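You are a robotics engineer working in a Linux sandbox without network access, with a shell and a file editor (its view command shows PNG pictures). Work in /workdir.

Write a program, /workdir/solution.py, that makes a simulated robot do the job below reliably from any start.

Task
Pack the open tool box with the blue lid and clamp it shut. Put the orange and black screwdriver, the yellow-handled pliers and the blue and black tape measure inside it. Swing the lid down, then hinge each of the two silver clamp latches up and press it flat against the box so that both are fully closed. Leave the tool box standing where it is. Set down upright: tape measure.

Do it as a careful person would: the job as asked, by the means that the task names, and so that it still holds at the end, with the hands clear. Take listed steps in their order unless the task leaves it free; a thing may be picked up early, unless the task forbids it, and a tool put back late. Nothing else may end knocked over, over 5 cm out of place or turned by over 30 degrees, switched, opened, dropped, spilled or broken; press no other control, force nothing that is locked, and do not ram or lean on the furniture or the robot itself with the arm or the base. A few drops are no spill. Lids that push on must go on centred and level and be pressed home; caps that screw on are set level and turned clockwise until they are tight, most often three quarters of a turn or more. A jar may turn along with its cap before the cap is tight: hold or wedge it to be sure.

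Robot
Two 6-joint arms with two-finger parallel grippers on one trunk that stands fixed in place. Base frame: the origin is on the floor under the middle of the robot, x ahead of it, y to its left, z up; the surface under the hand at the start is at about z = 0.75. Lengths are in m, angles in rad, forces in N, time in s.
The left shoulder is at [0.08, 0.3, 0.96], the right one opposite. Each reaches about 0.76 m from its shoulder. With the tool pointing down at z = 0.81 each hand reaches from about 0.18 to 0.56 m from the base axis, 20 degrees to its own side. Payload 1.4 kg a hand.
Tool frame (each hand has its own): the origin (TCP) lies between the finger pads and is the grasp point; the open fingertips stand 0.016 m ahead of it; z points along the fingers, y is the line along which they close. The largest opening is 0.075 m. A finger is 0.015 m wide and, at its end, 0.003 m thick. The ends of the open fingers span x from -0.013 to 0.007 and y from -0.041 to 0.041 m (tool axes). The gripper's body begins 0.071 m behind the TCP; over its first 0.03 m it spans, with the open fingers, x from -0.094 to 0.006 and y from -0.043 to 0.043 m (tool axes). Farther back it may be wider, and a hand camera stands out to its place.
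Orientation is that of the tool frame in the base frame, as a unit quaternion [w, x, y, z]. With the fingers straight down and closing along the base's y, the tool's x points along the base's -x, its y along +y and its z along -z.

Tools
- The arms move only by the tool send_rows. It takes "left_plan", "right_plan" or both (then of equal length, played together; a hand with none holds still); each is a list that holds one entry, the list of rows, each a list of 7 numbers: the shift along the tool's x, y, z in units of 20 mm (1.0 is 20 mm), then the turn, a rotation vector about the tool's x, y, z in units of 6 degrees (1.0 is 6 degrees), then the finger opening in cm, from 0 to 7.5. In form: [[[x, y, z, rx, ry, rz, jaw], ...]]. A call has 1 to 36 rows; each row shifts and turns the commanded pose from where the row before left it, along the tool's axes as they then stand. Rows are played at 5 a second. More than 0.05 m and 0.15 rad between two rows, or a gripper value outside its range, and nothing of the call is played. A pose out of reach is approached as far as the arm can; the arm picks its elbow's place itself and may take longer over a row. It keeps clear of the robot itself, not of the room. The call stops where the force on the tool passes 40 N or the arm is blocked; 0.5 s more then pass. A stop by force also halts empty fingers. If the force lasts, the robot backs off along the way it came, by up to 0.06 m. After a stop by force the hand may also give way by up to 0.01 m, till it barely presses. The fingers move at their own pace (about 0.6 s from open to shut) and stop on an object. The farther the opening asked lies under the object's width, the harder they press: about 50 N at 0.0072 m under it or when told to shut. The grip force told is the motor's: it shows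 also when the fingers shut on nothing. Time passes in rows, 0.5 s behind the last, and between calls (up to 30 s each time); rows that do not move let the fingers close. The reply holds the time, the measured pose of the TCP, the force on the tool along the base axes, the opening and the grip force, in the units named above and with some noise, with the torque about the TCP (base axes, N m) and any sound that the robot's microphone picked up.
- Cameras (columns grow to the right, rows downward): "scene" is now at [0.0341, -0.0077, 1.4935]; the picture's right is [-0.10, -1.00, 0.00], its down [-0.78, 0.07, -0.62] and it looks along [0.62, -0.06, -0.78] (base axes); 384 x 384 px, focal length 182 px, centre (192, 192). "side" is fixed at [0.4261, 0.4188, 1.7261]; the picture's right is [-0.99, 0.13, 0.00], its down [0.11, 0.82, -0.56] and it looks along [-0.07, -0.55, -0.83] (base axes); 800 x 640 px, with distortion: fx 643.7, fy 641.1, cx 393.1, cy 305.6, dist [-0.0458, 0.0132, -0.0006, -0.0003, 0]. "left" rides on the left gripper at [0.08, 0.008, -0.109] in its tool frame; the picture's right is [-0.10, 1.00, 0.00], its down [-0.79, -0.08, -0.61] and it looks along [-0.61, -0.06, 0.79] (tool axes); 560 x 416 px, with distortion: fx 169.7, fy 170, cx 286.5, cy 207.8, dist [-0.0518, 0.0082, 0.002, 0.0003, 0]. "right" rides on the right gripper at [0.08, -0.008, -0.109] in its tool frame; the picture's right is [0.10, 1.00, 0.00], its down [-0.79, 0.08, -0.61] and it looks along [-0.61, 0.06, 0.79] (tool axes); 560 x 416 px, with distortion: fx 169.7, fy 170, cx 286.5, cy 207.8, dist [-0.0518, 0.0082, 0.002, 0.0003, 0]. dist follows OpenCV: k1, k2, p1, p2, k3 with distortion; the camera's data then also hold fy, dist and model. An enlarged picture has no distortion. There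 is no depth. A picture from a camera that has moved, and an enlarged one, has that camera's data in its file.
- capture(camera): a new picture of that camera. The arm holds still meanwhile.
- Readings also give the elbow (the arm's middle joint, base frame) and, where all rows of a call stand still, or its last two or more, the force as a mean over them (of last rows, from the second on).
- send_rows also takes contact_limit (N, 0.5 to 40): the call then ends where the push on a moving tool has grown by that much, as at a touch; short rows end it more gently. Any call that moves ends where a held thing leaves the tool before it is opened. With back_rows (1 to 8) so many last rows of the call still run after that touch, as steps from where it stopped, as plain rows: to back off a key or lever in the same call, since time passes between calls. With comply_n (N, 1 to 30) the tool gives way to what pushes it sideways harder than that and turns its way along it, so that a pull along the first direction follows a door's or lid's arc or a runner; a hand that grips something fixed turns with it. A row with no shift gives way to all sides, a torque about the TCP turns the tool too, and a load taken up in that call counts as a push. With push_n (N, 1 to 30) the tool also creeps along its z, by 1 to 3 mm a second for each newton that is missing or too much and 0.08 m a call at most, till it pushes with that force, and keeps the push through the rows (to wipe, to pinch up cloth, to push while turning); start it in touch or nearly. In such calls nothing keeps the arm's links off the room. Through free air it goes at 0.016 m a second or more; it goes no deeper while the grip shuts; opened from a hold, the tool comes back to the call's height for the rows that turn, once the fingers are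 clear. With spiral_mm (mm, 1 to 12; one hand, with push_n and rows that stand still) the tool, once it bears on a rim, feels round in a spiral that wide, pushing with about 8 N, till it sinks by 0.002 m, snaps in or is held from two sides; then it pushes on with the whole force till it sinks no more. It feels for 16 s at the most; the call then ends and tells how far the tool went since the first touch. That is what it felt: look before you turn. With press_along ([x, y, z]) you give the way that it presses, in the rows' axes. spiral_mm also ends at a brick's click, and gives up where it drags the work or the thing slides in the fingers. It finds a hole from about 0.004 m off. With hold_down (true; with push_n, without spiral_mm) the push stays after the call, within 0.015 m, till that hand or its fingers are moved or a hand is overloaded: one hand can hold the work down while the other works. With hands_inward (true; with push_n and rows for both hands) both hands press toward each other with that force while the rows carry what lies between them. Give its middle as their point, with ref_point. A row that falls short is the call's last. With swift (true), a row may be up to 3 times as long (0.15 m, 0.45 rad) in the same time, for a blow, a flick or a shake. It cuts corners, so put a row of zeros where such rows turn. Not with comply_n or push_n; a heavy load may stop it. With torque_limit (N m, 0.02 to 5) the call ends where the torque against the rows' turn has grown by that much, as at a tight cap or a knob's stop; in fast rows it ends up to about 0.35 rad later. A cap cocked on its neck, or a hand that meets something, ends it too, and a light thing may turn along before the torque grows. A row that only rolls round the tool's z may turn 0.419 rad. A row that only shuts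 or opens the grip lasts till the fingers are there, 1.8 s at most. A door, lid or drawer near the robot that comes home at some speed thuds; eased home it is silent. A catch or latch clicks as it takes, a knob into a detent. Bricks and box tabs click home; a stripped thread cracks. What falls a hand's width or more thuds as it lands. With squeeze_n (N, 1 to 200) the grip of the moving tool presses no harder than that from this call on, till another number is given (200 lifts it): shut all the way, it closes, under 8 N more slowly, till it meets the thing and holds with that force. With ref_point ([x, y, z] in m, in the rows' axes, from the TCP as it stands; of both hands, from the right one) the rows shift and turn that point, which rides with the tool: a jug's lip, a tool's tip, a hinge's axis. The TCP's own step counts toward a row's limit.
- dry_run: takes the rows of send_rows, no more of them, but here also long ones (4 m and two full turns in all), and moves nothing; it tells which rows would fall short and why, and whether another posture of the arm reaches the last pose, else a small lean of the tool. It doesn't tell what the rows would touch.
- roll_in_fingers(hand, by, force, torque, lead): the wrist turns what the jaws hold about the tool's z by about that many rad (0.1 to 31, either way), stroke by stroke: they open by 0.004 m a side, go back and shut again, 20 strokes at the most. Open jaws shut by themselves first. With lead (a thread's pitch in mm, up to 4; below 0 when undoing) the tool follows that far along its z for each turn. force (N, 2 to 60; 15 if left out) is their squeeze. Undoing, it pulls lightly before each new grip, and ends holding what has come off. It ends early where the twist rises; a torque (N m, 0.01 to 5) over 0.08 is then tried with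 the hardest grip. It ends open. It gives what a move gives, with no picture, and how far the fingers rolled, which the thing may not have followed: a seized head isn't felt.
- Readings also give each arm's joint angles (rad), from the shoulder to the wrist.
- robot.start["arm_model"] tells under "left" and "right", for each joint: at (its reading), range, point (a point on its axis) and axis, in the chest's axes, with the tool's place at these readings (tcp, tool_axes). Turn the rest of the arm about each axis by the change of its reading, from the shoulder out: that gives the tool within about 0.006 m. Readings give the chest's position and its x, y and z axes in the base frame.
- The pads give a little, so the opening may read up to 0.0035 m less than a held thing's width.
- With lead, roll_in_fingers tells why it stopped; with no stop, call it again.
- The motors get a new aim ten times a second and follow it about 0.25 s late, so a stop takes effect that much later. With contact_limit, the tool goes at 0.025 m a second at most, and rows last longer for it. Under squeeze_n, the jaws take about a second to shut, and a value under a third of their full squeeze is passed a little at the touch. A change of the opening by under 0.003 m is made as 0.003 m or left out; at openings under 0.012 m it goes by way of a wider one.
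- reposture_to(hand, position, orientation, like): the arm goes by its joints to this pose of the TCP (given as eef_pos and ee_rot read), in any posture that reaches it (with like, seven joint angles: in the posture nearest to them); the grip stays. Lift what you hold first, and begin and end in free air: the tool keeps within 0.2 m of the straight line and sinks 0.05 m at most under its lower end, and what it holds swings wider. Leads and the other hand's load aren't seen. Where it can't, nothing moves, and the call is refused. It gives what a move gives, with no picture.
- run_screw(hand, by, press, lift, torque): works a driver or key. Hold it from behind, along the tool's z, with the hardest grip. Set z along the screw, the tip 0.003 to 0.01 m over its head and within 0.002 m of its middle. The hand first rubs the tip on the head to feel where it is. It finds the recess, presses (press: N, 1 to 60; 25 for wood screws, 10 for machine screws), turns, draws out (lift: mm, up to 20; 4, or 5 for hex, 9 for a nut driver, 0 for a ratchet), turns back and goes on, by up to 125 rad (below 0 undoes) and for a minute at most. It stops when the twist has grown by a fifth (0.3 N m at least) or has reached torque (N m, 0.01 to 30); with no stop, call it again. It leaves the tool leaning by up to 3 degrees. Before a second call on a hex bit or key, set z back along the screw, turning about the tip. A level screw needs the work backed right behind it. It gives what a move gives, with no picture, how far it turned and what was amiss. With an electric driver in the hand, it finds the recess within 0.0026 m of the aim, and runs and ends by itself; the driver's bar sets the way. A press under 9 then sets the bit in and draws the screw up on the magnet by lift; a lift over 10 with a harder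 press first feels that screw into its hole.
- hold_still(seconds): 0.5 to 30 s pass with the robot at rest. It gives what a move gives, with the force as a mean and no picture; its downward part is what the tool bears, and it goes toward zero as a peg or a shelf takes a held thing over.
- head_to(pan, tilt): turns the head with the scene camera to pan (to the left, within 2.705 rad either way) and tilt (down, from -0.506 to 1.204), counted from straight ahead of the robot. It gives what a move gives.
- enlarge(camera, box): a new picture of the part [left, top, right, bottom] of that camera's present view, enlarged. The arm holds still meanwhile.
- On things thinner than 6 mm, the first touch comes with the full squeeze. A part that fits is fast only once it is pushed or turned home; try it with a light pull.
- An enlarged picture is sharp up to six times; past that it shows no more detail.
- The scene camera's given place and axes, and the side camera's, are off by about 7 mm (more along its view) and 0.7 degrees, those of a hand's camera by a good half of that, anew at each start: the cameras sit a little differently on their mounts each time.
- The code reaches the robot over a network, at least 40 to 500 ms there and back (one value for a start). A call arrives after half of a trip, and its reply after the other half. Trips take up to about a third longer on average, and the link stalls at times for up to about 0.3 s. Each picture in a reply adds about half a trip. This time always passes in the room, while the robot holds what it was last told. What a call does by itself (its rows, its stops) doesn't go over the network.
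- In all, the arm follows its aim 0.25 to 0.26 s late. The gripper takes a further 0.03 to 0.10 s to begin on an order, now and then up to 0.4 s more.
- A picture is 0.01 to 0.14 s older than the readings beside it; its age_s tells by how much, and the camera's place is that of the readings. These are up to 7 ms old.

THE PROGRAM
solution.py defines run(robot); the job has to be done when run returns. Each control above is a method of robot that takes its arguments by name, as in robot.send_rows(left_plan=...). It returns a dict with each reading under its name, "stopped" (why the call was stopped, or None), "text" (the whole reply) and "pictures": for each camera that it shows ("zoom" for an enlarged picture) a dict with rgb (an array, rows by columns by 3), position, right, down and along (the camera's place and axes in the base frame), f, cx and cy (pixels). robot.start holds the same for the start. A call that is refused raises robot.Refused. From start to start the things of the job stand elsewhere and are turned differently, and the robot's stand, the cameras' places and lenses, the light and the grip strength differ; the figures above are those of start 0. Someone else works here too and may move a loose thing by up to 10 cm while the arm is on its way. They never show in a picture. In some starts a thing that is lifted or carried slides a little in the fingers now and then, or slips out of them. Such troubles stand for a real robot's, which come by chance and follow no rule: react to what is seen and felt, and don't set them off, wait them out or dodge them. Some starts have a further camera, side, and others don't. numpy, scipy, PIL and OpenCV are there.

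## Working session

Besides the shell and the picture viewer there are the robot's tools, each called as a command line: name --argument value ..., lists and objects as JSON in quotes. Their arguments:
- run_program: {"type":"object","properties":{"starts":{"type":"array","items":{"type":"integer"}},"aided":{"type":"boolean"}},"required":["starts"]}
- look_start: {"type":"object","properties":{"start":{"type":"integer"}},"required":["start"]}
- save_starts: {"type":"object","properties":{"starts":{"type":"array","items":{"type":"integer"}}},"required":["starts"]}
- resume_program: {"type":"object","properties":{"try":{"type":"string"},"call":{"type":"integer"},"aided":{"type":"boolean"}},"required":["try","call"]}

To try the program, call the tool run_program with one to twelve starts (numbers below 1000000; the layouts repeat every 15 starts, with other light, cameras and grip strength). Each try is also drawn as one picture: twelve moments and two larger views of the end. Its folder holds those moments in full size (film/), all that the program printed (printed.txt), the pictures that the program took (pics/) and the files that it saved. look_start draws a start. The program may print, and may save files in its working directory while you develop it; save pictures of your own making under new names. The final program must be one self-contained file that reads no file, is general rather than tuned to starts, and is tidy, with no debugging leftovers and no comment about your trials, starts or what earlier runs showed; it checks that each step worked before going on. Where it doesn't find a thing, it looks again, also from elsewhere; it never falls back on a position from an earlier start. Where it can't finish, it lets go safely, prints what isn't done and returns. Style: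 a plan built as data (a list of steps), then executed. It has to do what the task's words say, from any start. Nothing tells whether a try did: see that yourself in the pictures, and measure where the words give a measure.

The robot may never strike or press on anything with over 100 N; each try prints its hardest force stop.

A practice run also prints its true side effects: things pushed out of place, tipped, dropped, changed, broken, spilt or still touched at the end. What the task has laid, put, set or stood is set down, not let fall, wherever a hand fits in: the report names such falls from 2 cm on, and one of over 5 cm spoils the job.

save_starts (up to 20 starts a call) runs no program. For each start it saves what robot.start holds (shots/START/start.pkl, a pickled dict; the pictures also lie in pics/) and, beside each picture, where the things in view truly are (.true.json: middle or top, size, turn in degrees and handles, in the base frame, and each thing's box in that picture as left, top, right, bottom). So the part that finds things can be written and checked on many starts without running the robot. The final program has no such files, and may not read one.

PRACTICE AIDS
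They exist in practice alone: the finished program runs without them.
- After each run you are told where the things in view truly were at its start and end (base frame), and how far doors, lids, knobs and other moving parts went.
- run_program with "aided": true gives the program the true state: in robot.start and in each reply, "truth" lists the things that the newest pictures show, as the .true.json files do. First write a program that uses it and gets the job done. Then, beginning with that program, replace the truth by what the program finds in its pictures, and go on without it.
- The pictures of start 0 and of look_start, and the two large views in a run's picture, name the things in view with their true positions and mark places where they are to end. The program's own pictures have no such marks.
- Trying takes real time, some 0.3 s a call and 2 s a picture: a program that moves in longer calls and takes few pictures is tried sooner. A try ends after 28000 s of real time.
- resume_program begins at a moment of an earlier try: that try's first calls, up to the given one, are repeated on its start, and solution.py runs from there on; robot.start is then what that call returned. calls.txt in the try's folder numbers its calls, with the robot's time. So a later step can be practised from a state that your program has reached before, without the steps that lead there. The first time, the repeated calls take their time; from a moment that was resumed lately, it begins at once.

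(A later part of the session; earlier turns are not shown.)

View /workdir/v.png

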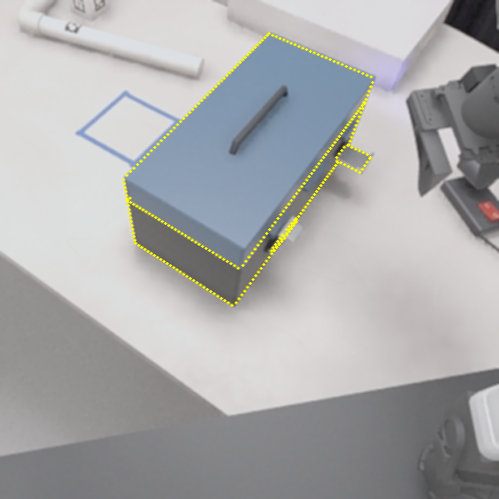

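```bash
cd /workdir && ls && wc -l parts/*.py && cat build.sh && ls runs | tail -8
```

```text
__pycache__
a.txt
b.txt
brief.py
build.sh
bundle.py
cal.py
debug.py
dev.py
e1.py
latchset.py
lg.sh
mont.py
o1.txt
o2.txt
off.py
ov.py
parts
pics
rect.py
runs
shots
show.py
show_truth.py
solution.py
src
start0
sub.py
t.py
t10.py
t11.py
t12.py
t13.py
t14.py
t15.py
t16.py
t17.py
t18.py
t19.py
t2.py
t20.py
t21.py
t22.py
t23.py
t24.py
t25.py
t3.py
t4.py
t5.py
t6.py
t7.py
t8.py
t9.py
tapeset.pk
tapeset.py
tapev.npy
tile.py
tmp_a.png
v
v.png
    7 parts/00_head.py
  154 parts/10_geometry.py
  168 parts/20_models.py
  221 parts/30_vision.py
  122 parts/40_reach.py
  232 parts/50_arm.py
  295 parts/60_planning.py
  141 parts/70_scene.py
  294 parts/80_job.py
 1634 total
#!/bin/bash
# ./build.sh [debug [extra files]]
cd /workdir; cat parts/*.py > solution.py
if [ "$1" = debug ]; then shift; cat debug.py "$@" >> solution.py; fi
python3 -m py_compile solution.py && wc -l solution.py
026_start15
026_start18
026_start20
026_start36
027_start15
027_start27
027_start35
027_start51
```

```bash
cd /workdir && cat parts/80_job.py
```

```text
# ---------------------------------------------------------------------------------------------
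# The job
# ---------------------------------------------------------------------------------------------

class Job:
    """The actions that the plan is made of. Each begins with both arms at rest."""

    def __init__(self, robot):
        self.robot = robot
        self.arms = [Arm(robot, side) for side in ('left', 'right')]
        self.scene = Scene(robot)
        self.placed = set()   # things that a hand has set down where they are
        self.packed = set()   # those of them that have then been seen in the box
        self.pressed = set()  # the latches that have been pressed
        self.setbacks = []    # the arms and grips that have been tried in vain since a thing was last set down

    def screens(self):
        return [screen for arm in self.arms for screen in arm.screens()]

    def sight(self, arm):
        held = arm.load.carried(arm.pose).solids() if arm.load else []
        return arm.sight(self.scene.solids(), self.scene.box, self.scene.thing_screens() + held)

    def travel(self, arm, goal, opening, look):
        """Takes a hand to a goal. It looks before the way gets tight, and again at the goal."""
        path = route(arm, arm.pose, goal, self.scene, opening, arm.load)
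        roomy = arm.room(path, self.scene.obstacles(), opening, arm.load) > 0.03
        split = max(np.nonzero(roomy)[0], default=0) + 1
        arm.move(*path[:split])
        look()
        arm.settle(path[split - 1], tolerance=0.004, rounds=2)
        if split < len(path):
            arm.move(*path[split:], step=0.015)
        arm.settle(goal, tolerance=0.003, rounds=2)
        look()

    def retire(self, arm):
        """Brings a hand, open and empty, to rest."""
        if arm.load:
            arm.put_down()
        if np.linalg.norm(difference(arm.pose, arm.rest)[0]) > 0.05:
            arm.lag[:] = arm.error[:] = 0
            if self.scene.box is None:
                arm.move(moved(arm.pose, 0.1 * Z), arm.rest)
            else:
                try:
                    path = route(arm, arm.pose, arm.rest, self.scene, arm.opening)
                except Trouble:
                    arm.rise()
                    raise
                arm.move(*path)
            arm.grip(WIDE)

    def stand_back(self):
        """Takes the hands out of the way, and a look at the scene."""
        for arm in self.arms:
            self.retire(arm)
        if self.scene.box is None:
            self.scene.find_box(self.screens())
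        self.scene.look(self.screens())
        for thing in THINGS:
            if thing not in self.packed and self.scene.lid > 80 * DEG:
                self.find(thing, self.scene.picture)
        self.scene.chart_table()

    def find(self, thing, picture):
        if self.scene.find(thing, picture, self.screens()) and self.scene.inside(thing) and thing in self.placed:
            self.packed.add(thing)

    def tour(self, arm, count):
        """Takes a hand to places from which its camera sees the box, and stops at each."""
        scene = self.scene
        for view in plan_views(arm, scene.box, scene.solids(), scene.obstacles(), count):
            arm.move(*route(arm, arm.pose, view, scene, WIDE), step=0.04)
            yield

    def calibrate(self, arm):
        """Shows the box to a hand's camera from several sides. That counts only if the box stays put."""
        scene, box = self.scene, self.scene.box
        arm.calibration = Calibration(arm.kinematics, arm.mount)
        sightings = sum(arm.learn(scene.solids(), box, scene.thing_screens()) for _ in self.tour(arm, 7))
        self.stand_back()
        arm.calibrated = sightings >= 4 and np.linalg.norm(difference(box, scene.box)[0]) < 0.004

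    def seek(self, thing):
        """Looks with the hands' cameras for a thing that the head's does not show."""
        for arm in self.arms:
            for _ in self.tour(arm, 5):
                self.find(thing, self.sight(arm))
                if thing in self.scene.bodies:
                    return self.retire(arm)
            self.retire(arm)
        raise Trouble(f'no camera shows the {thing.name}')

    def pack(self, thing):
        """Takes a thing into the box, or to a place on the table from where it can be taken there."""
        scene = self.scene
        if thing not in scene.bodies:
            self.seek(thing)
        if thing in self.packed:
            return
        later = [other for other in THINGS if other is not thing and not scene.inside(other)]
        transfer = plan_packing(self.arms, thing, scene, later, self.setbacks, thing not in self.placed)
        self.setbacks.append((transfer.arm, transfer.grip))
        origin = self.pick(thing, transfer)
        try:
            self.put(thing, transfer, transfer.release)
        except Trouble:
            if transfer.arm.holds(transfer.grip):
                self.put(thing, transfer, origin)
            raise
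        self.setbacks.clear()

    def pick(self, thing, transfer):
        """Grips a thing and lifts it a little. Gives the pose at which the hand could set it down again."""
        grip, arm, bodies = transfer.grip, transfer.arm, self.scene.bodies
        index, planned = bodies[thing].shape.grips.index(grip), bodies[thing].pose @ grip.spot

        def spot():
            return bodies[thing].pose @ bodies[thing].shape.grips[index].spot

        def look():
            there = self.scene.follow(thing, self.sight(arm), arm.screens())
            by, spin = np.linalg.norm(difference(planned, spot()), axis=1)
            if not there or by > 0.03 or spin > 15 * DEG:
                raise Trouble(f'the hand does not find the {thing.name} in the place expected')

        arm.jaw = grip.opening
        self.travel(arm, moved(planned @ transfer.grasp, HOVER * Z), grip.opening, look)
        grasp, upright = spot() @ transfer.grasp, bodies[thing].shape.upright
        if arm.room(grasp, self.scene.obstacles(thing), grip.opening) < -0.003:
            raise Trouble(f'there is no room for the hand beside the {thing.name}')
        origin = grasp
        if upright:
            # To set it down again the hand has to be level, and the hand's body has to stay where it has room.
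            level, back = spot() @ inverse(transfer.load.pose @ grip.seat), shift(z=-0.09)
            origin = moved(level, difference(level @ back, grasp @ back)[0] * [1, 1, 0])
            arm.settle(moved(grasp, HOVER * Z))
            arm.move(grasp, step=0.008)
            arm.settle(grasp)
        else:
            arm.lower(grasp)
        if arm.pose[2, 3] > grasp[2, 3] + 0.008:
            arm.rise()
            raise Trouble(f'the fingers do not get down beside the {thing.name}')
        del bodies[thing]
        self.placed.discard(thing)
        arm.load = transfer.load
        arm.grip(0, force=12, rows=6)
        arm.grip(0)
        if not arm.holds(grip):
            arm.let_go(grip.opening)
            raise Trouble(f'the fingers missed the {thing.name}')
        arm.move(moved(grasp, HOVER * Z), step=0.008)
        return origin

    def put(self, thing, transfer, release):
        grip, arm = transfer.grip, transfer.arm

        def look():
            self.sight(arm)
            if not arm.holds(grip):
                raise Trouble(f'the fingers have lost the {thing.name}')

        look()
        self.travel(arm, moved(release, HOVER * Z), grip.width, look)
        arm.lower(release)
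        if arm.pose[2, 3] > release[2, 3] + 0.028:
            raise Trouble(f'something is in the way of the {thing.name}')
        self.scene.bodies[thing] = Body(arm.load.shape, self.scene.resting(arm.pose @ arm.load.pose))
        self.placed.add(thing)
        arm.let_go(grip.loose)

    @contextmanager
    def at_work(self, arm, entry, opening):
        """Brings an open hand up to the lid or a latch. If the work there goes wrong, it lets go and backs off."""
        arm.jaw = opening
        self.travel(arm, entry, opening, partial(self.sight, arm))
        arm.settle(entry)
        try:
            yield
        except Trouble:
            arm.grip(opening, rows=4)
            arm.move(arm.pose @ shift(z=-0.05), step=0.008)
            raise

    def shut_lid(self):
        scene = self.scene
        obstacles = [Obstacle(scene.box, (-BOX_X, BOX_X), (-BOX_Y, BOX_Y), (0, RIM - 0.02))]
        arm, sweep = plan_sweep(self.arms, partial(lid_sweep, scene.box, scene.lid),
                                [(end, flip) for end in (-1, 1) for flip in (0, np.pi)],
                                [(0, 45 * DEG), (15 * DEG, 33 * DEG), (0.14, 0.18)], obstacles, WIDE)
        with self.at_work(arm, sweep[0] @ shift(z=-0.05), WIDE):
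            arm.move(sweep[0], step=0.01)
            arm.settle(sweep[0], tolerance=0.003, rounds=2)
            arm.move(*sweep[1:-1], step=0.008)
            # Under the lid's weight the hand hangs below its aim, so the last stretch goes by its height.
            for goal in between(sweep[-2], moved(sweep[-1], -0.012 * Z), 0.004, 1):
                arm.move(goal)
                if arm.pose[2, 3] < sweep[-1][2, 3] + 0.002:
                    break
            scene.lid = 0
            away = -unit(goal[:3, 2] * [1, 1, 0])
            arm.move(moved(goal, 0.04 * away), step=0.003)
            arm.move(moved(goal, 0.08 * away + 0.02 * Z), step=0.01)

    def raise_latch(self, side):
        scene, opening = self.scene, 0.064
        obstacles = [Obstacle(scene.box, (-BOX_X, BOX_X), (0.01 - BOX_Y, BOX_Y), (0, RIM + LID_THICK))]
        arm, sweep = plan_sweep(self.arms, partial(lifting_sweep, scene.box, side, scene.latches[side]), [(0,), (np.pi,)],
                                [(20 * DEG, 80 * DEG), (20 * DEG, 70 * DEG), (-10 * DEG, 10 * DEG)], obstacles, opening)
        with self.at_work(arm, sweep[0] @ shift(z=-0.035), opening):
            arm.move(sweep[0], step=0.008)
            arm.settle(sweep[0])
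            arm.grip(0, force=6, rows=8)
            if abs(arm.opening - LATCH_WIDTH) > 0.006:
                raise Trouble('the fingers missed the latch')
            for stretch in np.split(sweep[1:], 3):
                arm.move(*stretch, step=0.005)
                arm.settle(stretch[-1], tolerance=0.003, rounds=2)
            scene.latches[side] = LATCH_RAISED
            arm.grip(opening, rows=4)
            arm.move(arm.pose @ shift(z=-0.04), step=0.01)

    def clamp_latch(self, side):
        arm, sweep = plan_sweep(self.arms, partial(clamping_sweep, self.scene.box, side), [(0,), (np.pi,)],
                                [(31 * DEG, 39 * DEG)], [], WIDE)
        with self.at_work(arm, sweep[0], WIDE):
            for goal in sweep[1:]:
                arm.move(goal, step=0.005)
                arm.settle(goal, tolerance=0.002, rounds=2)
            for force in (8, 14, 20, 26, 33, 40, 50):
                arm.grip(0, force=force, rows=5)
                if arm.opening < 0.05:
                    raise Trouble('the fingers slipped off the latch')
                if 'click' in arm.text:
                    break
            self.pressed.add(side)
            arm.grip(WIDE, rows=4)
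            arm.move(*sweep[-2::-1], step=0.008)


@dataclass
class Step:
    title: str
    action: Callable[[], None]
    done: Callable[[], bool]
    attempts: int = 4
    vital: bool = True  # whether the later steps have to wait for it


def build_plan(job):
    scene = job.scene
    plan = [Step('find the tool box', job.stand_back, lambda: scene.box is not None)]
    plan += [Step(f'calibrate the {arm.side} arm', partial(job.calibrate, arm), lambda arm=arm: arm.calibrated, 2)
             for arm in job.arms]
    for thing in THINGS:
        plan += [Step(f'put the {thing.name} in the box', partial(job.pack, thing), partial(scene.inside, thing), 8),
                 Step(f'set the {thing.name} down there by hand', partial(job.pack, thing),
                      lambda thing=thing: thing in job.packed, vital=False)]
    plan += [Step('swing the lid down', job.shut_lid, lambda: scene.lid == 0)]
    for side, name in ((-1, 'left'), (1, 'right')):
        plan += [Step(f'hinge the {name} latch up', partial(job.raise_latch, side),
                      lambda side=side: scene.latches[side] < 26 * DEG),
                 Step(f'press the {name} latch flat', partial(job.clamp_latch, side),
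                      lambda side=side: side in job.pressed and scene.latches[side] < 6 * DEG)]
    return plan


def carry_out(plan, job):
    """Works at the first step whose check fails, until there is none or a vital one has had its attempts."""
    def attempt(action, title):
        try:
            action()
        except (Trouble, job.robot.Refused) as trouble:
            print(f'While trying to {title}: {trouble}.')
            return False
        return True

    while (due := [step for step in plan if not step.done() and (step.attempts or step.vital)]) and due[0].attempts:
        due[0].attempts -= 1
        attempt(due[0].action, due[0].title)
        if not any(attempt(job.stand_back, 'stand back') for _ in range(3)):
            break


def run(robot):
    job = Job(robot)
    plan = build_plan(job)
    carry_out(plan, job)
    left = [step.title for step in plan if not step.done()]
    print(f'Not done: {"; ".join(left)}.' if left else 'The tool box is packed and clamped shut.')
```

```bash
cd /workdir && cat parts/00_head.py parts/10_geometry.py parts/20_models.py
```

```text
"""Packs a screwdriver, pliers and a tape measure into a tool box, shuts the lid and clamps both latches.

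The head's camera finds the box and the things. Grasps and paths are searched for among those that the
arms can reach with room to spare. The joints are soft and their readings are off, so before each
delicate move the hand's own camera takes its bearings on the box. The job is a list of steps, each
with a check; a step whose check fails is taken up again from a fresh look.
"""
from contextlib import contextmanager, suppress
from dataclasses import dataclass
from functools import partial
from itertools import product
from typing import Callable

import cv2
import numpy as np
from scipy.optimize import least_squares
from scipy.spatial import ConvexHull
from scipy.spatial.transform import Rotation

X, Y, Z = np.eye(3)
DEG = np.pi / 180
RANDOM = np.random.default_rng(0)


# ---------------------------------------------------------------------------------------------
# Geometry. A pose is a 4 x 4 matrix; most helpers also take stacks of poses.
# ---------------------------------------------------------------------------------------------

def unit(v):
    return v / np.linalg.norm(v, axis=-1, keepdims=True)


def dot(a, b):
    return np.sum(a * b, axis=-1)


def wrap(angle):
    return (angle + np.pi) % (2 * np.pi) - np.pi


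def pose(position, axes=np.eye(3)):
    position, axes = np.asarray(position, float), np.asarray(axes, float)
    result = np.zeros(np.broadcast_shapes(position.shape[:-1], axes.shape[:-2]) + (4, 4))
    result[..., :3, :3], result[..., :3, 3], result[..., 3, 3] = axes, position, 1
    return result


def shift(x=0.0, y=0.0, z=0.0):
    return pose(np.stack(np.broadcast_arrays(x, y, z), axis=-1))


def rotation(spin):
    spin = np.asarray(spin, float)
    return Rotation.from_rotvec(spin.reshape(-1, 3)).as_matrix().reshape(spin.shape + (3,))


def turn(axis, angle):
    return pose(np.zeros(3), rotation(np.multiply.outer(angle, axis)))


def facing(position, z, x):
    """The pose whose z axis is z and whose x axis comes closest to x."""
    z = unit(z)
    y = unit(np.cross(z, x))
    return pose(position, np.column_stack([np.cross(y, z), y, z]))


def inverse(frame):
    axes = np.swapaxes(frame[..., :3, :3], -1, -2)
    return pose(-(axes @ frame[..., :3, 3:])[..., 0], axes)


def carry(frame, points):
    """Points of a frame, in the coordinates that the frame is given in."""
    return np.atleast_2d(points) @ np.swapaxes(frame[..., :3, :3], -1, -2) + frame[..., None, :3, 3]


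def moved(frame, by):
    return pose(by) @ frame


def difference(start, end):
    """The shift and the rotation vector that lead from one pose to the other."""
    by, axes = end[..., :3, 3] - start[..., :3, 3], end[..., :3, :3] @ np.swapaxes(start[..., :3, :3], -1, -2)
    return by, Rotation.from_matrix(axes.reshape(-1, 3, 3)).as_rotvec().reshape(by.shape)


def nudged(frame, by, spin):
    """The pose shifted, and turned about its own origin."""
    return pose(frame[..., :3, 3] + by, rotation(spin) @ frame[..., :3, :3])


def between(start, end, step, angle):
    """Evenly spaced poses after start up to end, at most a step and an angle apart."""
    by, spin = difference(start, end)
    count = max(1, int(np.ceil(max(np.linalg.norm(by) / step, np.linalg.norm(spin) / angle))))
    share = np.arange(1, count + 1)[:, None] / count
    return nudged(start, share * by, share * spin)


def heading(frame):
    return np.arctan2(frame[..., 1, 0], frame[..., 0, 0])


class Solid:
    """A convex part of one colour. Without a colour it only hides edges."""

    def __init__(self, corners, colour=None):
        hull = ConvexHull(corners)
        self.corners, self.colour, self.planes = hull.points[hull.vertices], colour, hull.equations
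        edges = [(*np.delete(hull.simplices[face], k), face, other)
                 for face, others in enumerate(hull.neighbors) for k, other in enumerate(others)
                 if other > face and self.planes[face, :3] @ self.planes[other, :3] < 0.99999]
        self.edge_ends = hull.points[np.array(edges)[:, :2]]
        self.edge_faces = np.array(edges)[:, 2:]
        self.planes_once = self.planes[np.unique(self.planes.round(6), axis=0, return_index=True)[1]]

    def placed(self, frame):
        return Solid(carry(frame, self.corners), self.colour)

    def outline(self, eye, spacing):
        """Points on the outline as seen from the eye, a given angle apart, with their edges' ways."""
        front = self.planes @ np.append(eye, 1) > 0
        ends = self.edge_ends[front[self.edge_faces[:, 0]] != front[self.edge_faces[:, 1]]]
        rays = unit(ends - eye)
        spans = np.linalg.norm(rays[:, 1] - rays[:, 0], axis=1)
        marks = np.arange(spacing / 2, spans.sum(), spacing)
        edge = np.searchsorted(spans.cumsum(), marks)
        share = (spans.cumsum()[edge] - marks) / spans[edge]
        first, way = ends[edge, 0], ends[edge, 1] - ends[edge, 0]
        outward = np.cross(first - eye, way)
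        side = np.sign(np.sum(outward * (first - self.corners.mean(axis=0)), axis=1, keepdims=True))
        return first + share[:, None] * way, unit(way) * side

    def entry(self, eye, points):
        """Where the rays from the eye through the points enter the solid (1 at the point itself)."""
        height = self.planes_once @ np.append(eye, 1)
        rate = (points - eye) @ self.planes_once[:, :3].T + 1e-12
        crossing = -height / rate
        enter = np.where(rate < 0, crossing, -np.inf).max(axis=1)
        leave = np.where(rate > 0, crossing, np.inf).min(axis=1)
        return np.where((enter < leave) & (leave > 0), enter, np.inf)


def block(xs, ys, zs, colour=None):
    return Solid([(x, y, z) for x in xs for y in ys for z in zs], colour)


def rod(sections, colour=None):
    """A round part along x, from sections (x, y, z, radius)."""
    around = np.linspace(0, 2 * np.pi, 12, endpoint=False)
    return Solid([(x, y + r * np.cos(a), z + r * np.sin(a)) for x, y, z, r in sections for a in around], colour)


def slab(profile, ys, colour=None):
    """A profile of points (x, z) drawn out along y."""
    return Solid([(x, y, z) for x, z in profile for y in ys], colour)


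def arc(x, z, radius, first=0, last=360):
    return [(x + radius * np.cos(a), z + radius * np.sin(a)) for a in np.arange(first, last + 1, 20) * DEG]


# ---------------------------------------------------------------------------------------------
# Shapes. Each thing has its origin on the surface that it rests on, x along it and z up.
# ---------------------------------------------------------------------------------------------

TABLE = 0.75
WIDE = 0.075
FULL_GAPE = 25 * DEG

# The tool box: x along it, y from the latches to the hinge.
BOX_X, BOX_Y, RIM, WALL = 0.2, 0.1, 0.123, 0.004
LID_THICK, LID_OPEN = 0.052, 105 * DEG
LATCH_X, LATCH_WIDTH, LATCH_OPEN, LATCH_RAISED = 0.112, 0.04, 90 * DEG, 13 * DEG
WALLS = ([((-BOX_X, BOX_X), ys, (0, RIM)) for ys in ((-BOX_Y, WALL - BOX_Y), (BOX_Y - WALL, BOX_Y))]
         + [(xs, (-BOX_Y, BOX_Y), (0, RIM)) for xs in ((-BOX_X, WALL - BOX_X), (BOX_X - WALL, BOX_X))])


def lid_frame(angle):
    """On the hinge; the lid lies along -y, and z points out of its top."""
    return shift(0, 0.102, 0.124) @ turn(-X, angle)


def latch_frame(side, angle):
    """On a latch's pin; the latch lies along z, and y points to its inner face."""
    return shift(side * LATCH_X, -0.105, 0.091) @ turn(X, angle)


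BODY = block((-BOX_X, BOX_X), (-BOX_Y, BOX_Y), (0, RIM), 'dark')
LID = block((-BOX_X, BOX_X), (-0.202, -0.002), (0, LID_THICK), 'blue')
LATCH = block((-0.02, 0.02), (-0.011, -0.008), (0.004, 0.05), 'light')
LATCH_IN_DETAIL = [block((-0.019, 0.019), (-0.011, -0.0085), (-0.002, 0.0485), 'light'),
                   block((-0.019, 0.019), (-0.011, 0), (0.0455, 0.0485), 'light'),
                   block((-0.0145, 0.0145), (-0.0225, -0.011), (0.046, 0.049), 'light')]


def tool_box(lid, latches):
    """The box's solids in its own frame; latches maps each side, -1 or 1, to that latch's angle."""
    return [BODY, LID.placed(lid_frame(lid))] + [LATCH.placed(latch_frame(*latch)) for latch in latches.items()]


@dataclass(frozen=True, eq=False)
class Grip:
    """A place on a thing for the fingers, and what holding it there makes of the thing."""
    spot: np.ndarray    # the pose between the fingertips, which close along its y
    seat: np.ndarray    # the same on the thing as it is held
    outcome: int        # which of its shapes the thing has when held
    width: float        # between the closed fingers
    opening: float      # of the fingers, on the way in
    leeway: tuple       # how far the hand may lean sideways, be twisted, and lie off the spot
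    rock: float         # how far the thing may lean sideways as it is set down
    drawback: float = 0.0

    @property
    def loose(self):
        return min(self.width + 0.016, self.opening)


@dataclass(frozen=True, eq=False)
class Shape:
    """One way in which a thing can lie."""
    solids: list
    mark: tuple         # the colour that gives it away, and the middle of that colour
    balls: np.ndarray   # rows of (x, y, z, radius) of balls that cover it
    grips: list         # the first is the best one to pack it by
    upright: bool = False


@dataclass(frozen=True, eq=False)
class Thing:
    name: str
    shapes: list        # the first is the one that it is packed in
    berth: tuple        # the stretches of x and y in the box that are kept for it


@dataclass(frozen=True, eq=False)
class Body:
    """A thing's shape at a pose, or at each of a stack of poses."""
    shape: Shape
    pose: np.ndarray

    def carried(self, frame):
        return Body(self.shape, frame @ self.pose)

    def solids(self):
        return [solid.placed(self.pose) for solid in self.shape.solids]

    def balls(self):
        return carry(self.pose, self.shape.balls[:, :3]), self.shape.balls[:, 3]


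def screwdriver():
    solids = [rod([(x, 0, 0.0155, radius) for x, radius in sections], colour) for colour, sections in (
        ('orange', [(-0.055, 0.007), (-0.051, 0.013), (-0.045, 0.016), (-0.038, 0.0163)]),
        ('dark', [(-0.038, 0.0163), (0.002, 0.0163), (0.027, 0.0128)]),
        ('orange', [(0.027, 0.0125), (0.045, 0.013), (0.051, 0.009)]),
        (None, [(0.051, 0.003), (0.152, 0.003)]))]
    balls = np.array([(x, 0, 0.0155, 0.017) for x in (-0.038, -0.012, 0.014, 0.038)]
                     + [(x, 0, 0.0155, 0.007) for x in (0.065, 0.085, 0.105, 0.125, 0.146)])
    handle = shift(z=0.0155)
    grip = Grip(handle, handle, 0, 0.032, 0.06, (16 * DEG, 30 * DEG, 0.02), 25 * DEG)
    return Shape(solids, ('orange', (0, 0, 0.016)), balls, [grip])


def pliers(gape):
    """Pliers that stand open by an angle. Held by both handles they shut; held by one they may fall open."""
    def half(side, angle):
        return shift(0.044) @ turn(Z, -side * angle / 2) @ shift(-0.044)

    solids, balls, grips = [], [], []
    for side in (-1, 1):
        frame = half(side, gape)
        parts = [rod([(x, side * y, 0.008, radius) for x, y, radius in sections], 'yellow') for sections in (
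            [(-0.088, 0.0215, 0.0045), (-0.084, 0.0217, 0.006), (-0.04, 0.021, 0.0063)],
            [(-0.04, 0.021, 0.0063), (-0.01, 0.0175, 0.0065), (0.013, 0.0135, 0.007)])]
        solids += [part.placed(frame) for part in parts + [block((0.016, 0.085), (-0.011, 0.011), (0.002, 0.013))]]
        cover = np.array([(x, side * 0.019, 0.008, 0.009) for x in (-0.08, -0.06, -0.04, -0.02, 0)]
                         + [(x, -side * 0.003, 0.008, 0.011) for x in (0.03, 0.053, 0.075)])
        balls.append(np.column_stack([carry(frame, cover[:, :3]), cover[:, 3]]))
        handle = shift(-0.015, side * 0.018, 0.008) @ turn(Z, -side * 6.5 * DEG)
        grips.append(Grip(frame @ handle, half(side, FULL_GAPE) @ handle, -1, 0.014, 0.028,
                          (20 * DEG, 10 * DEG, 0.006), 14 * DEG, drawback=0.4))
    # The wider they gape, the nearer to the joint the fingers have to go to get round both handles.
    along, width = (np.interp(gape, [0, FULL_GAPE], ends) for ends in ([-0.015, 0.003], [0.052, 0.047]))
    x, _, z = carry(half(1, gape), [along, width / 2, 0.008])[0]
    both = Grip(shift(x, 0, z), shift(along, 0, z), 0, width, WIDE, (4 * DEG, 8 * DEG, 0.002), 20 * DEG)
    return Shape(solids, ('yellow', (-0.038, 0, 0.008)), np.vstack(balls), [both] + grips)


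def tape_measure():
    """A case with rounded edges, a button, and on each side a ring, of which the upper half shows its colour."""
    def profile(inset):
        return [(inset - 0.035, inset), (0.0365 - inset, inset), (0.0365 - inset, 0.02),
                *arc(0.0005, 0.0315, 0.037 - inset, 0, 180)]

    solids = [Solid([(x, side * y, z) for side in (-1, 1) for y, inset in ((0.012, 0), (0.0165, 0.0045))
                     for x, z in profile(inset)], 'dark'),
              rod([(0.037, 0, 0, 0.009), (0.039, 0, 0, 0.007)], 'azure').placed(shift(z=0.0315) @ turn(Y, -54 * DEG))]
    solids += [slab(arc(-0.001, 0.0335, 0.0285, first, first + 180), (side * 0.0165, side * 0.019), colour)
               for side in (-1, 1) for first, colour in ((0, 'azure'), (180, None))]
    balls = np.array([(x, 0, z, 0.022) for x in (-0.018, 0.018) for z in (0.016, 0.044)])
    grips = [Grip(shift(z=z), shift(z=z), 0, 0.033, WIDE, (lean * DEG, 0, 0.006), 4 * DEG, drawback)
             for z, lean, drawback in ((0.04, 20, 0), (0.05, 28, 0.4))]
    return Shape(solids, ('azure', (0, 0, 0.04)), balls, grips, upright=True)


THINGS = (Thing('screwdriver', [screwdriver()], ((-0.06, 0.16), (0.03, 0.08))),
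          Thing('pliers', [pliers(gape) for gape in np.linspace(0, FULL_GAPE, 7)], ((-0.06, 0.14), (-0.07, 0.0))),
          Thing('tape measure', [tape_measure()], ((-0.19, -0.085), (-0.055, 0.035))))


def fingers(opening):
    """The two fingers in the tool frame: wedges, straight on the camera's side and slanted on the other."""
    sections = [[(x, opening / 2 + y, z) for x in xs for y in (0.0004, thickness)] for z, xs, thickness in (
        (0.016, (0.0048, -0.0053), 0.0032), (0.0046, (0.0033, -0.0169), 0.0056),
        (-0.03, (0.0067, -0.038), 0.0129), (-0.05, (0.008, -0.08), 0.024))]
    return [Solid(np.vstack(sections[k:k + 2]) * [1, side, 1], colour)
            for side in (-1, 1) for k, colour in enumerate(('dark', 'dark', None))]


def hand_screens(tool, opening):
    """What a hand hides from its own camera, with a little to spare."""
    parts = [Solid([(x, side * (opening / 2 + y), z) for y, z, xs in (
        (-0.003, 0.02, (0.009, -0.008)), (0.006, 0.02, (0.009, -0.008)),
        (-0.003, -0.066, (0.009, -0.09)), (0.034, -0.06, (0.009, -0.09))) for x in xs]) for side in (-1, 1)]
    parts += [block((-0.095, 0.004), (-0.048, 0.048), (-0.105, -0.052)),
              block((-0.076, -0.012), (-0.032, 0.032), (-0.22, -0.1))]
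    return [part.placed(tool) for part in parts]
```

```bash
cd /workdir && cat parts/30_vision.py parts/70_scene.py
```

```text
# ---------------------------------------------------------------------------------------------
# Vision: the outlines of coloured models are fitted to the edges in a picture.
# ---------------------------------------------------------------------------------------------

ON_TABLE = (0.03, 0.03, 0, 0, 0, 0.4)


def ramp(value, low, high):
    return np.clip((value - low) / (high - low), 0, 1)


class Picture:
    """A picture with its camera, and maps of how far each pixel has each colour."""

    def __init__(self, data, camera=None):
        axes = np.column_stack([data[key] for key in ('right', 'down', 'along')])
        self.camera = facing(data['position'], axes[:, 2], axes[:, 0]) if camera is None else camera
        self.focal = np.array([data['f'], data.get('fy', data['f'])])
        self.centre = np.array([data['cx'], data['cy']]) - 0.5
        self.distortion = np.array(data.get('dist', np.zeros(5)), float)
        self.size = np.array(data['rgb'].shape[1::-1])
        rgb = cv2.GaussianBlur(np.asarray(data['rgb'], np.float32), (0, 0), 0.7)
        light = rgb.mean(axis=2)
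        greyish = np.ptp(rgb, axis=2) < 0.3 * light
        self.rgb = rgb / np.median(rgb[greyish & (light >= np.percentile(light[greyish], 85))], axis=0)
        red, green, blue = np.moveaxis(np.log(self.rgb + 0.06), 2, 0)
        light = self.rgb.mean(axis=2)
        bluish, warm = ramp(blue - red, 0.15, 0.4), ramp(red - blue, 0.25, 0.55) * ramp(light, 0.1, 0.25)
        plain, hue = (1 - bluish) * (1 - warm), np.arctan2(green - blue, red - green) / DEG
        self.maps = {'blue': bluish,
                     'azure': bluish * ramp(np.abs(hue + 110), 22, 12),
                     'yellow': warm * ramp(np.abs(hue - 80), 22, 14),
                     'orange': warm * ramp(np.abs(hue - 39), 20, 13),
                     'dark': plain * ramp(light, 0.55, 0.3),
                     'light': plain * ramp(light, 0.3, 0.55),
                     'pale': plain * ramp(light, 0.55, 0.7)}

    @property
    def eye(self):
        return self.camera[:3, 3]

    def pixels(self, points):
        """Where points of the room show. Points far out of view get a pixel outside the picture."""
        x, y, z = np.moveaxis((points - self.eye) @ self.camera[:3, :3], -1, 0)
        hidden = 2.4 * z < np.hypot(x, y) + 0.01
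        x, y = x / np.where(hidden, 1, z), y / np.where(hidden, 1, z)
        k1, k2, p1, p2, k3 = self.distortion
        r2 = x * x + y * y
        gain = 1 + r2 * (k1 + r2 * (k2 + r2 * k3))
        bent = np.stack([x * gain + 2 * p1 * x * y + p2 * (r2 + 2 * x * x),
                         y * gain + 2 * p2 * x * y + p1 * (r2 + 2 * y * y)], axis=-1)
        return np.where(hidden[..., None], -1e4, self.centre + self.focal * bent)

    def points_at(self, pixels, height):
        """The points at a given height that show at these pixels."""
        flat = cv2.undistortPoints(((pixels - self.centre) / self.focal)[:, None], np.eye(3), self.distortion)
        rays = np.column_stack([flat[:, 0], np.ones(len(pixels))]) @ self.camera[:3, :3].T
        return self.eye + rays * (height - self.eye[2]) / np.minimum(rays[:, 2:], -1e-3)

    def across(self, frame, points, ways):
        """The pixels of points on a model's outline, and the outline's normals there."""
        pixels = self.pixels(carry(frame, points))
        along = unit(self.pixels(carry(frame, points + 1e-5 * ways)) - pixels + 1e-12)
        return pixels, along[:, ::-1] * [-1, 1]

    def shows(self, pixels):
        return np.all((pixels > 3) & (pixels < self.size - 4), axis=-1)

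    @staticmethod
    def read(image, pixels):
        return cv2.remap(image, pixels.astype(np.float32), None, cv2.INTER_LINEAR, borderMode=cv2.BORDER_REPLICATE)

    def edges(self, pixels, normals, colour, reach):
        """How far along each normal the colour ends, and how clear that edge is (0 to 1).

        Where the colour goes on all the way, as with black before black, the clarity is not a number.
        """
        gap = 5
        offsets = np.arange(-2 * reach - gap, 2 * reach + gap + 1) / 2
        track = pixels[:, None] + offsets[:, None] * normals[:, None]
        share, rgb = self.read(self.maps[colour], track), self.read(self.rgb, track)
        ending = np.clip(share[:, :-2 * gap] - share[:, 2 * gap:], 0, 1)
        contrast = np.linalg.norm(rgb[:, gap + 1:1 - gap] - rgb[:, gap - 1:-1 - gap], axis=2)
        offsets = offsets[gap:-gap]
        merit = ending * contrast * np.exp(-0.7 * (offsets / reach) ** 2)
        best = merit.argmax(axis=1)
        peak = (np.abs(np.arange(len(offsets)) - best[:, None]) <= 2) * merit ** 2 + 1e-15
        clarity = np.where(share.min(axis=1) > 0.6, np.nan, ending[np.arange(len(best)), best])
        return peak @ offsets / peak.sum(axis=1), clarity


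def in_sight(eye, points, screens):
    seen = np.ones(len(points), bool)
    for screen in screens:
        seen &= screen.entry(eye, points) > 1
    return seen


def visible_outline(picture, solids, frame, screens, spacing):
    """Yields (solid, points, ways) for the stretches of a model's outline that the camera sees."""
    eye = carry(inverse(frame), picture.eye)[0]
    for solid in solids:
        if solid.colour is None:
            continue
        points, ways = solid.outline(eye, spacing)
        seen = picture.shows(picture.pixels(carry(frame, points)))
        beyond = points + 1.5 / picture.focal[0] * np.cross(points - eye, ways)
        entries = np.array([np.full(len(points), 1e9) if other is solid else other.entry(eye, beyond) for other in solids])
        alike = np.array([other is not solid and other.colour in (solid.colour, None) for other in solids])
        seen &= (entries.min(axis=0) > 0.97) & ~alike[entries.argmin(axis=0)]
        seen &= in_sight(picture.eye, carry(frame, points), screens)
        if seen.any():
            yield solid, points[seen], ways[seen]


def contrast(picture, solids, frame):
    """How far edges between any colours bear out a model's outline (0 to 1). This serves for shiny metal."""
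    stretches = [picture.across(frame, points, ways)
                 for _, points, ways in visible_outline(picture, solids, frame, (), 2 / picture.focal[0])]
    if not stretches:
        return 0.0
    pixels, normals = np.concatenate(stretches, axis=1)
    shifts = np.mgrid[-3:4, -3:4].reshape(2, -1).T
    outer, inner = (np.log(picture.read(picture.rgb, pixels + way + shifts[:, None]) + 0.06)
                    for way in (normals, -normals))
    steps = ramp(np.linalg.norm(outer - inner, axis=2), 0.03, 0.2)
    return np.max(steps.mean(axis=1) - 0.005 * dot(shifts, shifts))


class Fit:
    """A model's pose, fitted to the edges in a picture.

    slack: how far the pose may be off, as shifts along and turns about the pivot's axes (the room's,
    if there is no pivot). reach: how far from the guess edges are looked for.
    support: the share of the visible outline that the picture bears out.
    """

    def __init__(self, picture, solids, guess, slack, screens=(), pivot=None, reach=0.02):
        self.picture, self.pose, self.support, self.count = picture, guess, 0.0, 0
        corners = carry(guess, np.vstack([solid.corners for solid in solids]))
        distance = np.linalg.norm(corners - picture.eye, axis=1).mean()
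        spacing = np.clip(np.ptp(corners, axis=0).max() / distance / 40, 2 / picture.focal[0], 0.03)
        pivot = pose(guess[:3, 3]) if pivot is None else pivot

        def poses(amounts):
            return pivot @ nudged(np.eye(4), *np.split(amounts * slack, 2, axis=-1)) @ inverse(pivot) @ guess

        amounts = np.zeros(6)
        for span in np.geomspace(max(reach / distance * picture.focal[0], 3), 3, 7).round().astype(int):
            self.match(solids, screens, spacing, span)
            if len(self.points) < 8:
                return
            for _ in range(3):
                misses = self.misses(poses(amounts + np.vstack([np.zeros(6), 1e-3 * np.eye(6)])))
                slopes, miss = (misses[1:] - misses[0]).T / 1e-3, misses[0]
                scale, prior = span / 3, len(miss) / 25
                weight = self.clarity / (1 + (miss / scale) ** 2) ** 2 / scale ** 2 * (np.abs(slopes).max(axis=1) < 1e3)
                amounts -= np.linalg.solve(slopes.T * weight @ slopes + prior * np.eye(6),
                                           slopes.T @ (weight * miss) + prior * amounts)
            self.pose = poses(amounts)
        self.count = len(miss)
        self.support = np.mean((np.abs(miss) < max(1.5, 0.0015 / distance * picture.focal[0])) & (self.clarity > 0.3))

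    @property
    def merit(self):
        return self.support * np.sqrt(self.count)

    def match(self, solids, screens, spacing, span):
        """Pairs points of the outline with the edges that lie across them, at most span pixels away."""
        picture, rows = self.picture, [np.zeros((0, 7))]
        for solid, points, ways in visible_outline(picture, solids, self.pose, screens, spacing):
            pixels, normals = picture.across(self.pose, points, ways)
            offsets, clarity = picture.edges(pixels, normals, solid.colour, span)
            rows.append(np.column_stack([points, normals, dot(pixels, normals) + offsets, clarity])[np.isfinite(clarity)])
        rows = np.vstack(rows)
        self.points, self.normals, self.edges, self.clarity = rows[:, :3], rows[:, 3:5], rows[:, 5], rows[:, 6]

    def misses(self, frame):
        """By how many pixels the paired points miss their edges with the model at a pose."""
        return dot(self.picture.pixels(carry(frame, self.points)), self.normals) - self.edges


def best_of(fits, least=0.0):
    """The fit of most merit among those with a least merit, if there is one."""
    return max((fit for fit in fits if fit.merit >= least), key=lambda fit: fit.merit, default=None)


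def best_fit(picture, solids, guesses, slack, screens=(), pivot=None, reach=0.02):
    """The fit with the most support from several guesses, polished."""
    best = best_of(Fit(picture, solids, guess, slack, screens, pivot, reach) for guess in guesses)
    return Fit(picture, solids, best.pose, slack, screens, pivot, reach / 2)


def search_picture(picture, solids, mark, ground, allowed, screens):
    """Fits of a model that rests on the ground, one for each patch of its mark's colour.

    allowed(points) tells where the model's parts may lie.
    """
    colour, middle = mark
    rows, columns = np.nonzero(picture.maps[colour] > 0.6)
    if len(rows) < 8:
        return []
    pixels = np.column_stack([columns, rows])[::1 + len(rows) // 3000].astype(float)
    points = picture.points_at(pixels, ground + middle[2])
    points = points[allowed(points) & in_sight(picture.eye, points, screens)]
    size = np.ptp(np.vstack([solid.corners for solid in solids if solid.colour == colour]), axis=0).max()
    parts = np.array([solid.corners.mean(axis=0) for solid in solids])
    fits = []
    while len(points) >= 8 and len(fits) < 4:
        seeds = points[::1 + len(points) // 100]
        near = np.linalg.norm(points - seeds[:, None], axis=2) < size
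        patch = near[near.sum(axis=1).argmax()]
        guesses = pose(points[patch].mean(axis=0)) @ turn(Z, np.arange(12) * 30 * DEG) @ pose(-np.array(middle))
        tries = [Fit(picture, solids, guess, ON_TABLE, screens, reach=size / 4) for guess in guesses]
        best = best_of(fit for fit in tries if allowed(carry(fit.pose, parts)).all())
        if best:
            fits.append(Fit(picture, solids, best.pose, ON_TABLE, screens, reach=size / 8))
        points = points[~patch]
    return fits


# ---------------------------------------------------------------------------------------------
# The scene
# ---------------------------------------------------------------------------------------------

CELL = 0.005


def within_reach(points):
    return np.linalg.norm(points[..., :2], axis=-1) < 1.1


class Scene:
    """Where the tool box and the things are. The head's camera, levelled on the box, sets the frame."""

    def __init__(self, robot):
        self.robot = robot
        self.box, self.lid, self.latches = None, LID_OPEN, {-1: LATCH_OPEN, 1: LATCH_OPEN}
        self.bodies, self.chart = {}, None
        self.whole, self.picture, self.window, self.camera_error = None, None, None, np.eye(4)

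    def solids(self):
        return tool_box(self.lid, self.latches)

    def box_screens(self):
        return [solid.placed(self.box) for solid in [block(*wall) for wall in WALLS] + self.solids()[1:]]

    def thing_screens(self):
        return [solid for body in self.bodies.values() for solid in body.solids()]

    def obstacles(self, but=None):
        return box_obstacles(self.box, self.lid, self.latches) + [
            obstacle for thing, body in self.bodies.items() if thing is not but for obstacle in body_obstacles(body)]

    def beyond_walls(self, points):
        """How far points lie outside the box, as seen from above."""
        return Obstacle(self.box, (-BOX_X, BOX_X), (-BOX_Y, BOX_Y), (-1, 1)).distance(points)

    def inside(self, thing):
        return thing in self.bodies and self.beyond_walls(self.bodies[thing].pose[:3, 3]) < 0

    def resting(self, place):
        """The pose that a thing comes to rest in, on the table or the box's floor, from a pose just above."""
        ground = TABLE + WALL * (self.beyond_walls(place[:3, 3]) < 0)
        return shift(*place[:2, 3], ground) @ turn(Z, heading(place))

    def chart_table(self):
        """Maps how far each point is from where the table ends or something unknown shows on it."""
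        grid = np.moveaxis(np.mgrid[0:1.2:CELL, -0.8:0.8:CELL, TABLE:1], 0, -1)[:, :, 0]
        picture, pixels = self.picture, self.picture.pixels(grid)
        hidden = ~in_sight(picture.eye, grid.reshape(-1, 3), self.box_screens() + self.thing_screens())
        shaded = cv2.dilate(hidden.reshape(grid.shape[:2]).astype(np.uint8), np.ones((7, 7))) > 0
        pale = (picture.read(picture.maps['pale'], pixels) > 0.5) & picture.shows(pixels)
        table = pale | shaded | (self.beyond_walls(grid) < 0.08)
        self.chart = CELL * cv2.distanceTransform(table.astype(np.uint8), cv2.DIST_L2, 5)

    def table_around(self, points):
        return Picture.read(self.chart, (points[..., 1::-1] + [0.8, 0]) / CELL)

    def close_up(self, window):
        window = np.clip(window, 0, self.whole.size).astype(int).ravel().tolist()
        picture = Picture(self.robot.enlarge(camera='scene', box=window)['pictures']['zoom'])
        picture.camera = self.camera_error @ picture.camera
        return picture

    def search_box(self, picture, screens):
        mark = ('blue', carry(lid_frame(self.lid), [0, -BOX_Y, LID_THICK / 2])[0])
        return best_of(search_picture(picture, self.solids(), mark, TABLE, within_reach, screens), least=4.5)

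    def find_box(self, screens):
        """Looks about for the open box, then sets the window on it and levels the camera."""
        pan, tilt = self.robot.start['head pan, tilt']
        for more_pan, more_tilt in ((0, 0), (0.5, -0.1), (-0.5, -0.1)):
            self.robot.head_to(pan=pan + more_pan, tilt=tilt + more_tilt)
            self.whole = Picture(self.robot.capture(camera='scene')['pictures']['scene'])
            if fit := self.search_box(self.whole, screens):
                break
        else:
            raise Trouble('the tool box is nowhere to be seen')
        self.box = fit.pose
        around = self.whole.pixels(carry(self.box @ turn(Z, np.arange(12) * 30 * DEG), [0.45, 0, 0])[:, 0])
        self.window = [around.min(axis=0), around.max(axis=0)]
        self.look(screens)
        seen = Fit(self.picture, self.solids(), self.box, [0.007] * 3 + [0.012] * 3, screens, self.picture.camera)
        self.camera_error = self.box @ inverse(seen.pose)

    def look(self, screens):
        """Takes a picture, and finds the box in it with the angles of its lid and, once that is shut, its latches."""
        def fit_box(guess):
            fits = {Fit(self.picture, tool_box(lid, self.latches), guess, ON_TABLE, screens, reach=0.03): lid
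                    for lid in np.linspace(0, LID_OPEN, 8)}
            return max(fits.items(), key=lambda item: item[0].support)

        self.picture = self.close_up(self.window)
        fit, lid = fit_box(self.box)
        if fit.support < 0.6 and (elsewhere := self.search_box(self.picture, screens)):
            # A shut box looks much the same from behind, but it cannot have turned round.
            half_turn = turn(Z, np.pi * (dot(elsewhere.pose[:3, 0], self.box[:3, 0]) < 0))
            fit, lid = max((fit, lid), fit_box(elsewhere.pose @ half_turn), key=lambda item: item[0].support)
        if fit.support < 0.3:
            raise Trouble('the tool box does not show clearly')
        self.lid = lid
        self.box = Fit(self.picture, self.solids(), fit.pose, ON_TABLE, screens, reach=0.01).pose
        if lid == 0:
            self.latches = {side: self.latch_angle(side) for side in self.latches}

    def latch_angle(self, side):
        picture = self.close_up(self.whole.pixels(carry(self.box, [side * LATCH_X, -0.12, 0.11])) + [[-32], [32]])
        angle = max(np.linspace(0, LATCH_OPEN, 37),
                    key=lambda angle: contrast(picture, LATCH_IN_DETAIL, self.box @ latch_frame(side, angle)))
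        return LATCH_OPEN if angle > 80 * DEG else angle

    def follow(self, thing, picture, screens):
        """Finds a thing anew, close to where it is believed to be. Tells whether it is there.

        Its height is left a little free, since the hand that looks may hang lower than it reads.
        """
        guesses = moved(self.resting(self.bodies[thing].pose), 0.012 * np.array([0 * X, X, -X, Y, -Y]))
        slack, screens = np.add(ON_TABLE, [0, 0, 0.004, 0, 0, 0]), self.box_screens() + screens
        fits = {best_fit(picture, shape.solids, guesses, slack, screens, reach=0.012): shape for shape in thing.shapes}
        fit = best_of(fits)
        if fit.support > 0.5:
            self.bodies[thing] = Body(fits[fit], fit.pose)
        return fit.support > 0.5

    def find(self, thing, picture, screens):
        """Searches a picture for a thing in the box or around it. Tells whether it is there."""
        grounds = ((TABLE + WALL, lambda points: self.beyond_walls(points) < 0),
                   (TABLE, lambda points: np.abs(self.beyond_walls(points) - 0.16) < 0.17))
        screens = self.box_screens() + screens
        fits = {fit: shape for shape in thing.shapes for ground, allowed in grounds
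                for fit in search_picture(picture, shape.solids, shape.mark, ground, allowed, screens)}
        fit, expected = best_of(fits, least=2.5), self.bodies.pop(thing, None)
        if fit is None:
            return False
        if expected:
            near = {Fit(picture, shape.solids, expected.pose, ON_TABLE, screens): shape for shape in thing.shapes}
            fit, fits = best_of(near, least=0.9 * fit.merit) or fit, fits | near
        self.bodies[thing] = Body(fits[fit], fit.pose)
        return True
```

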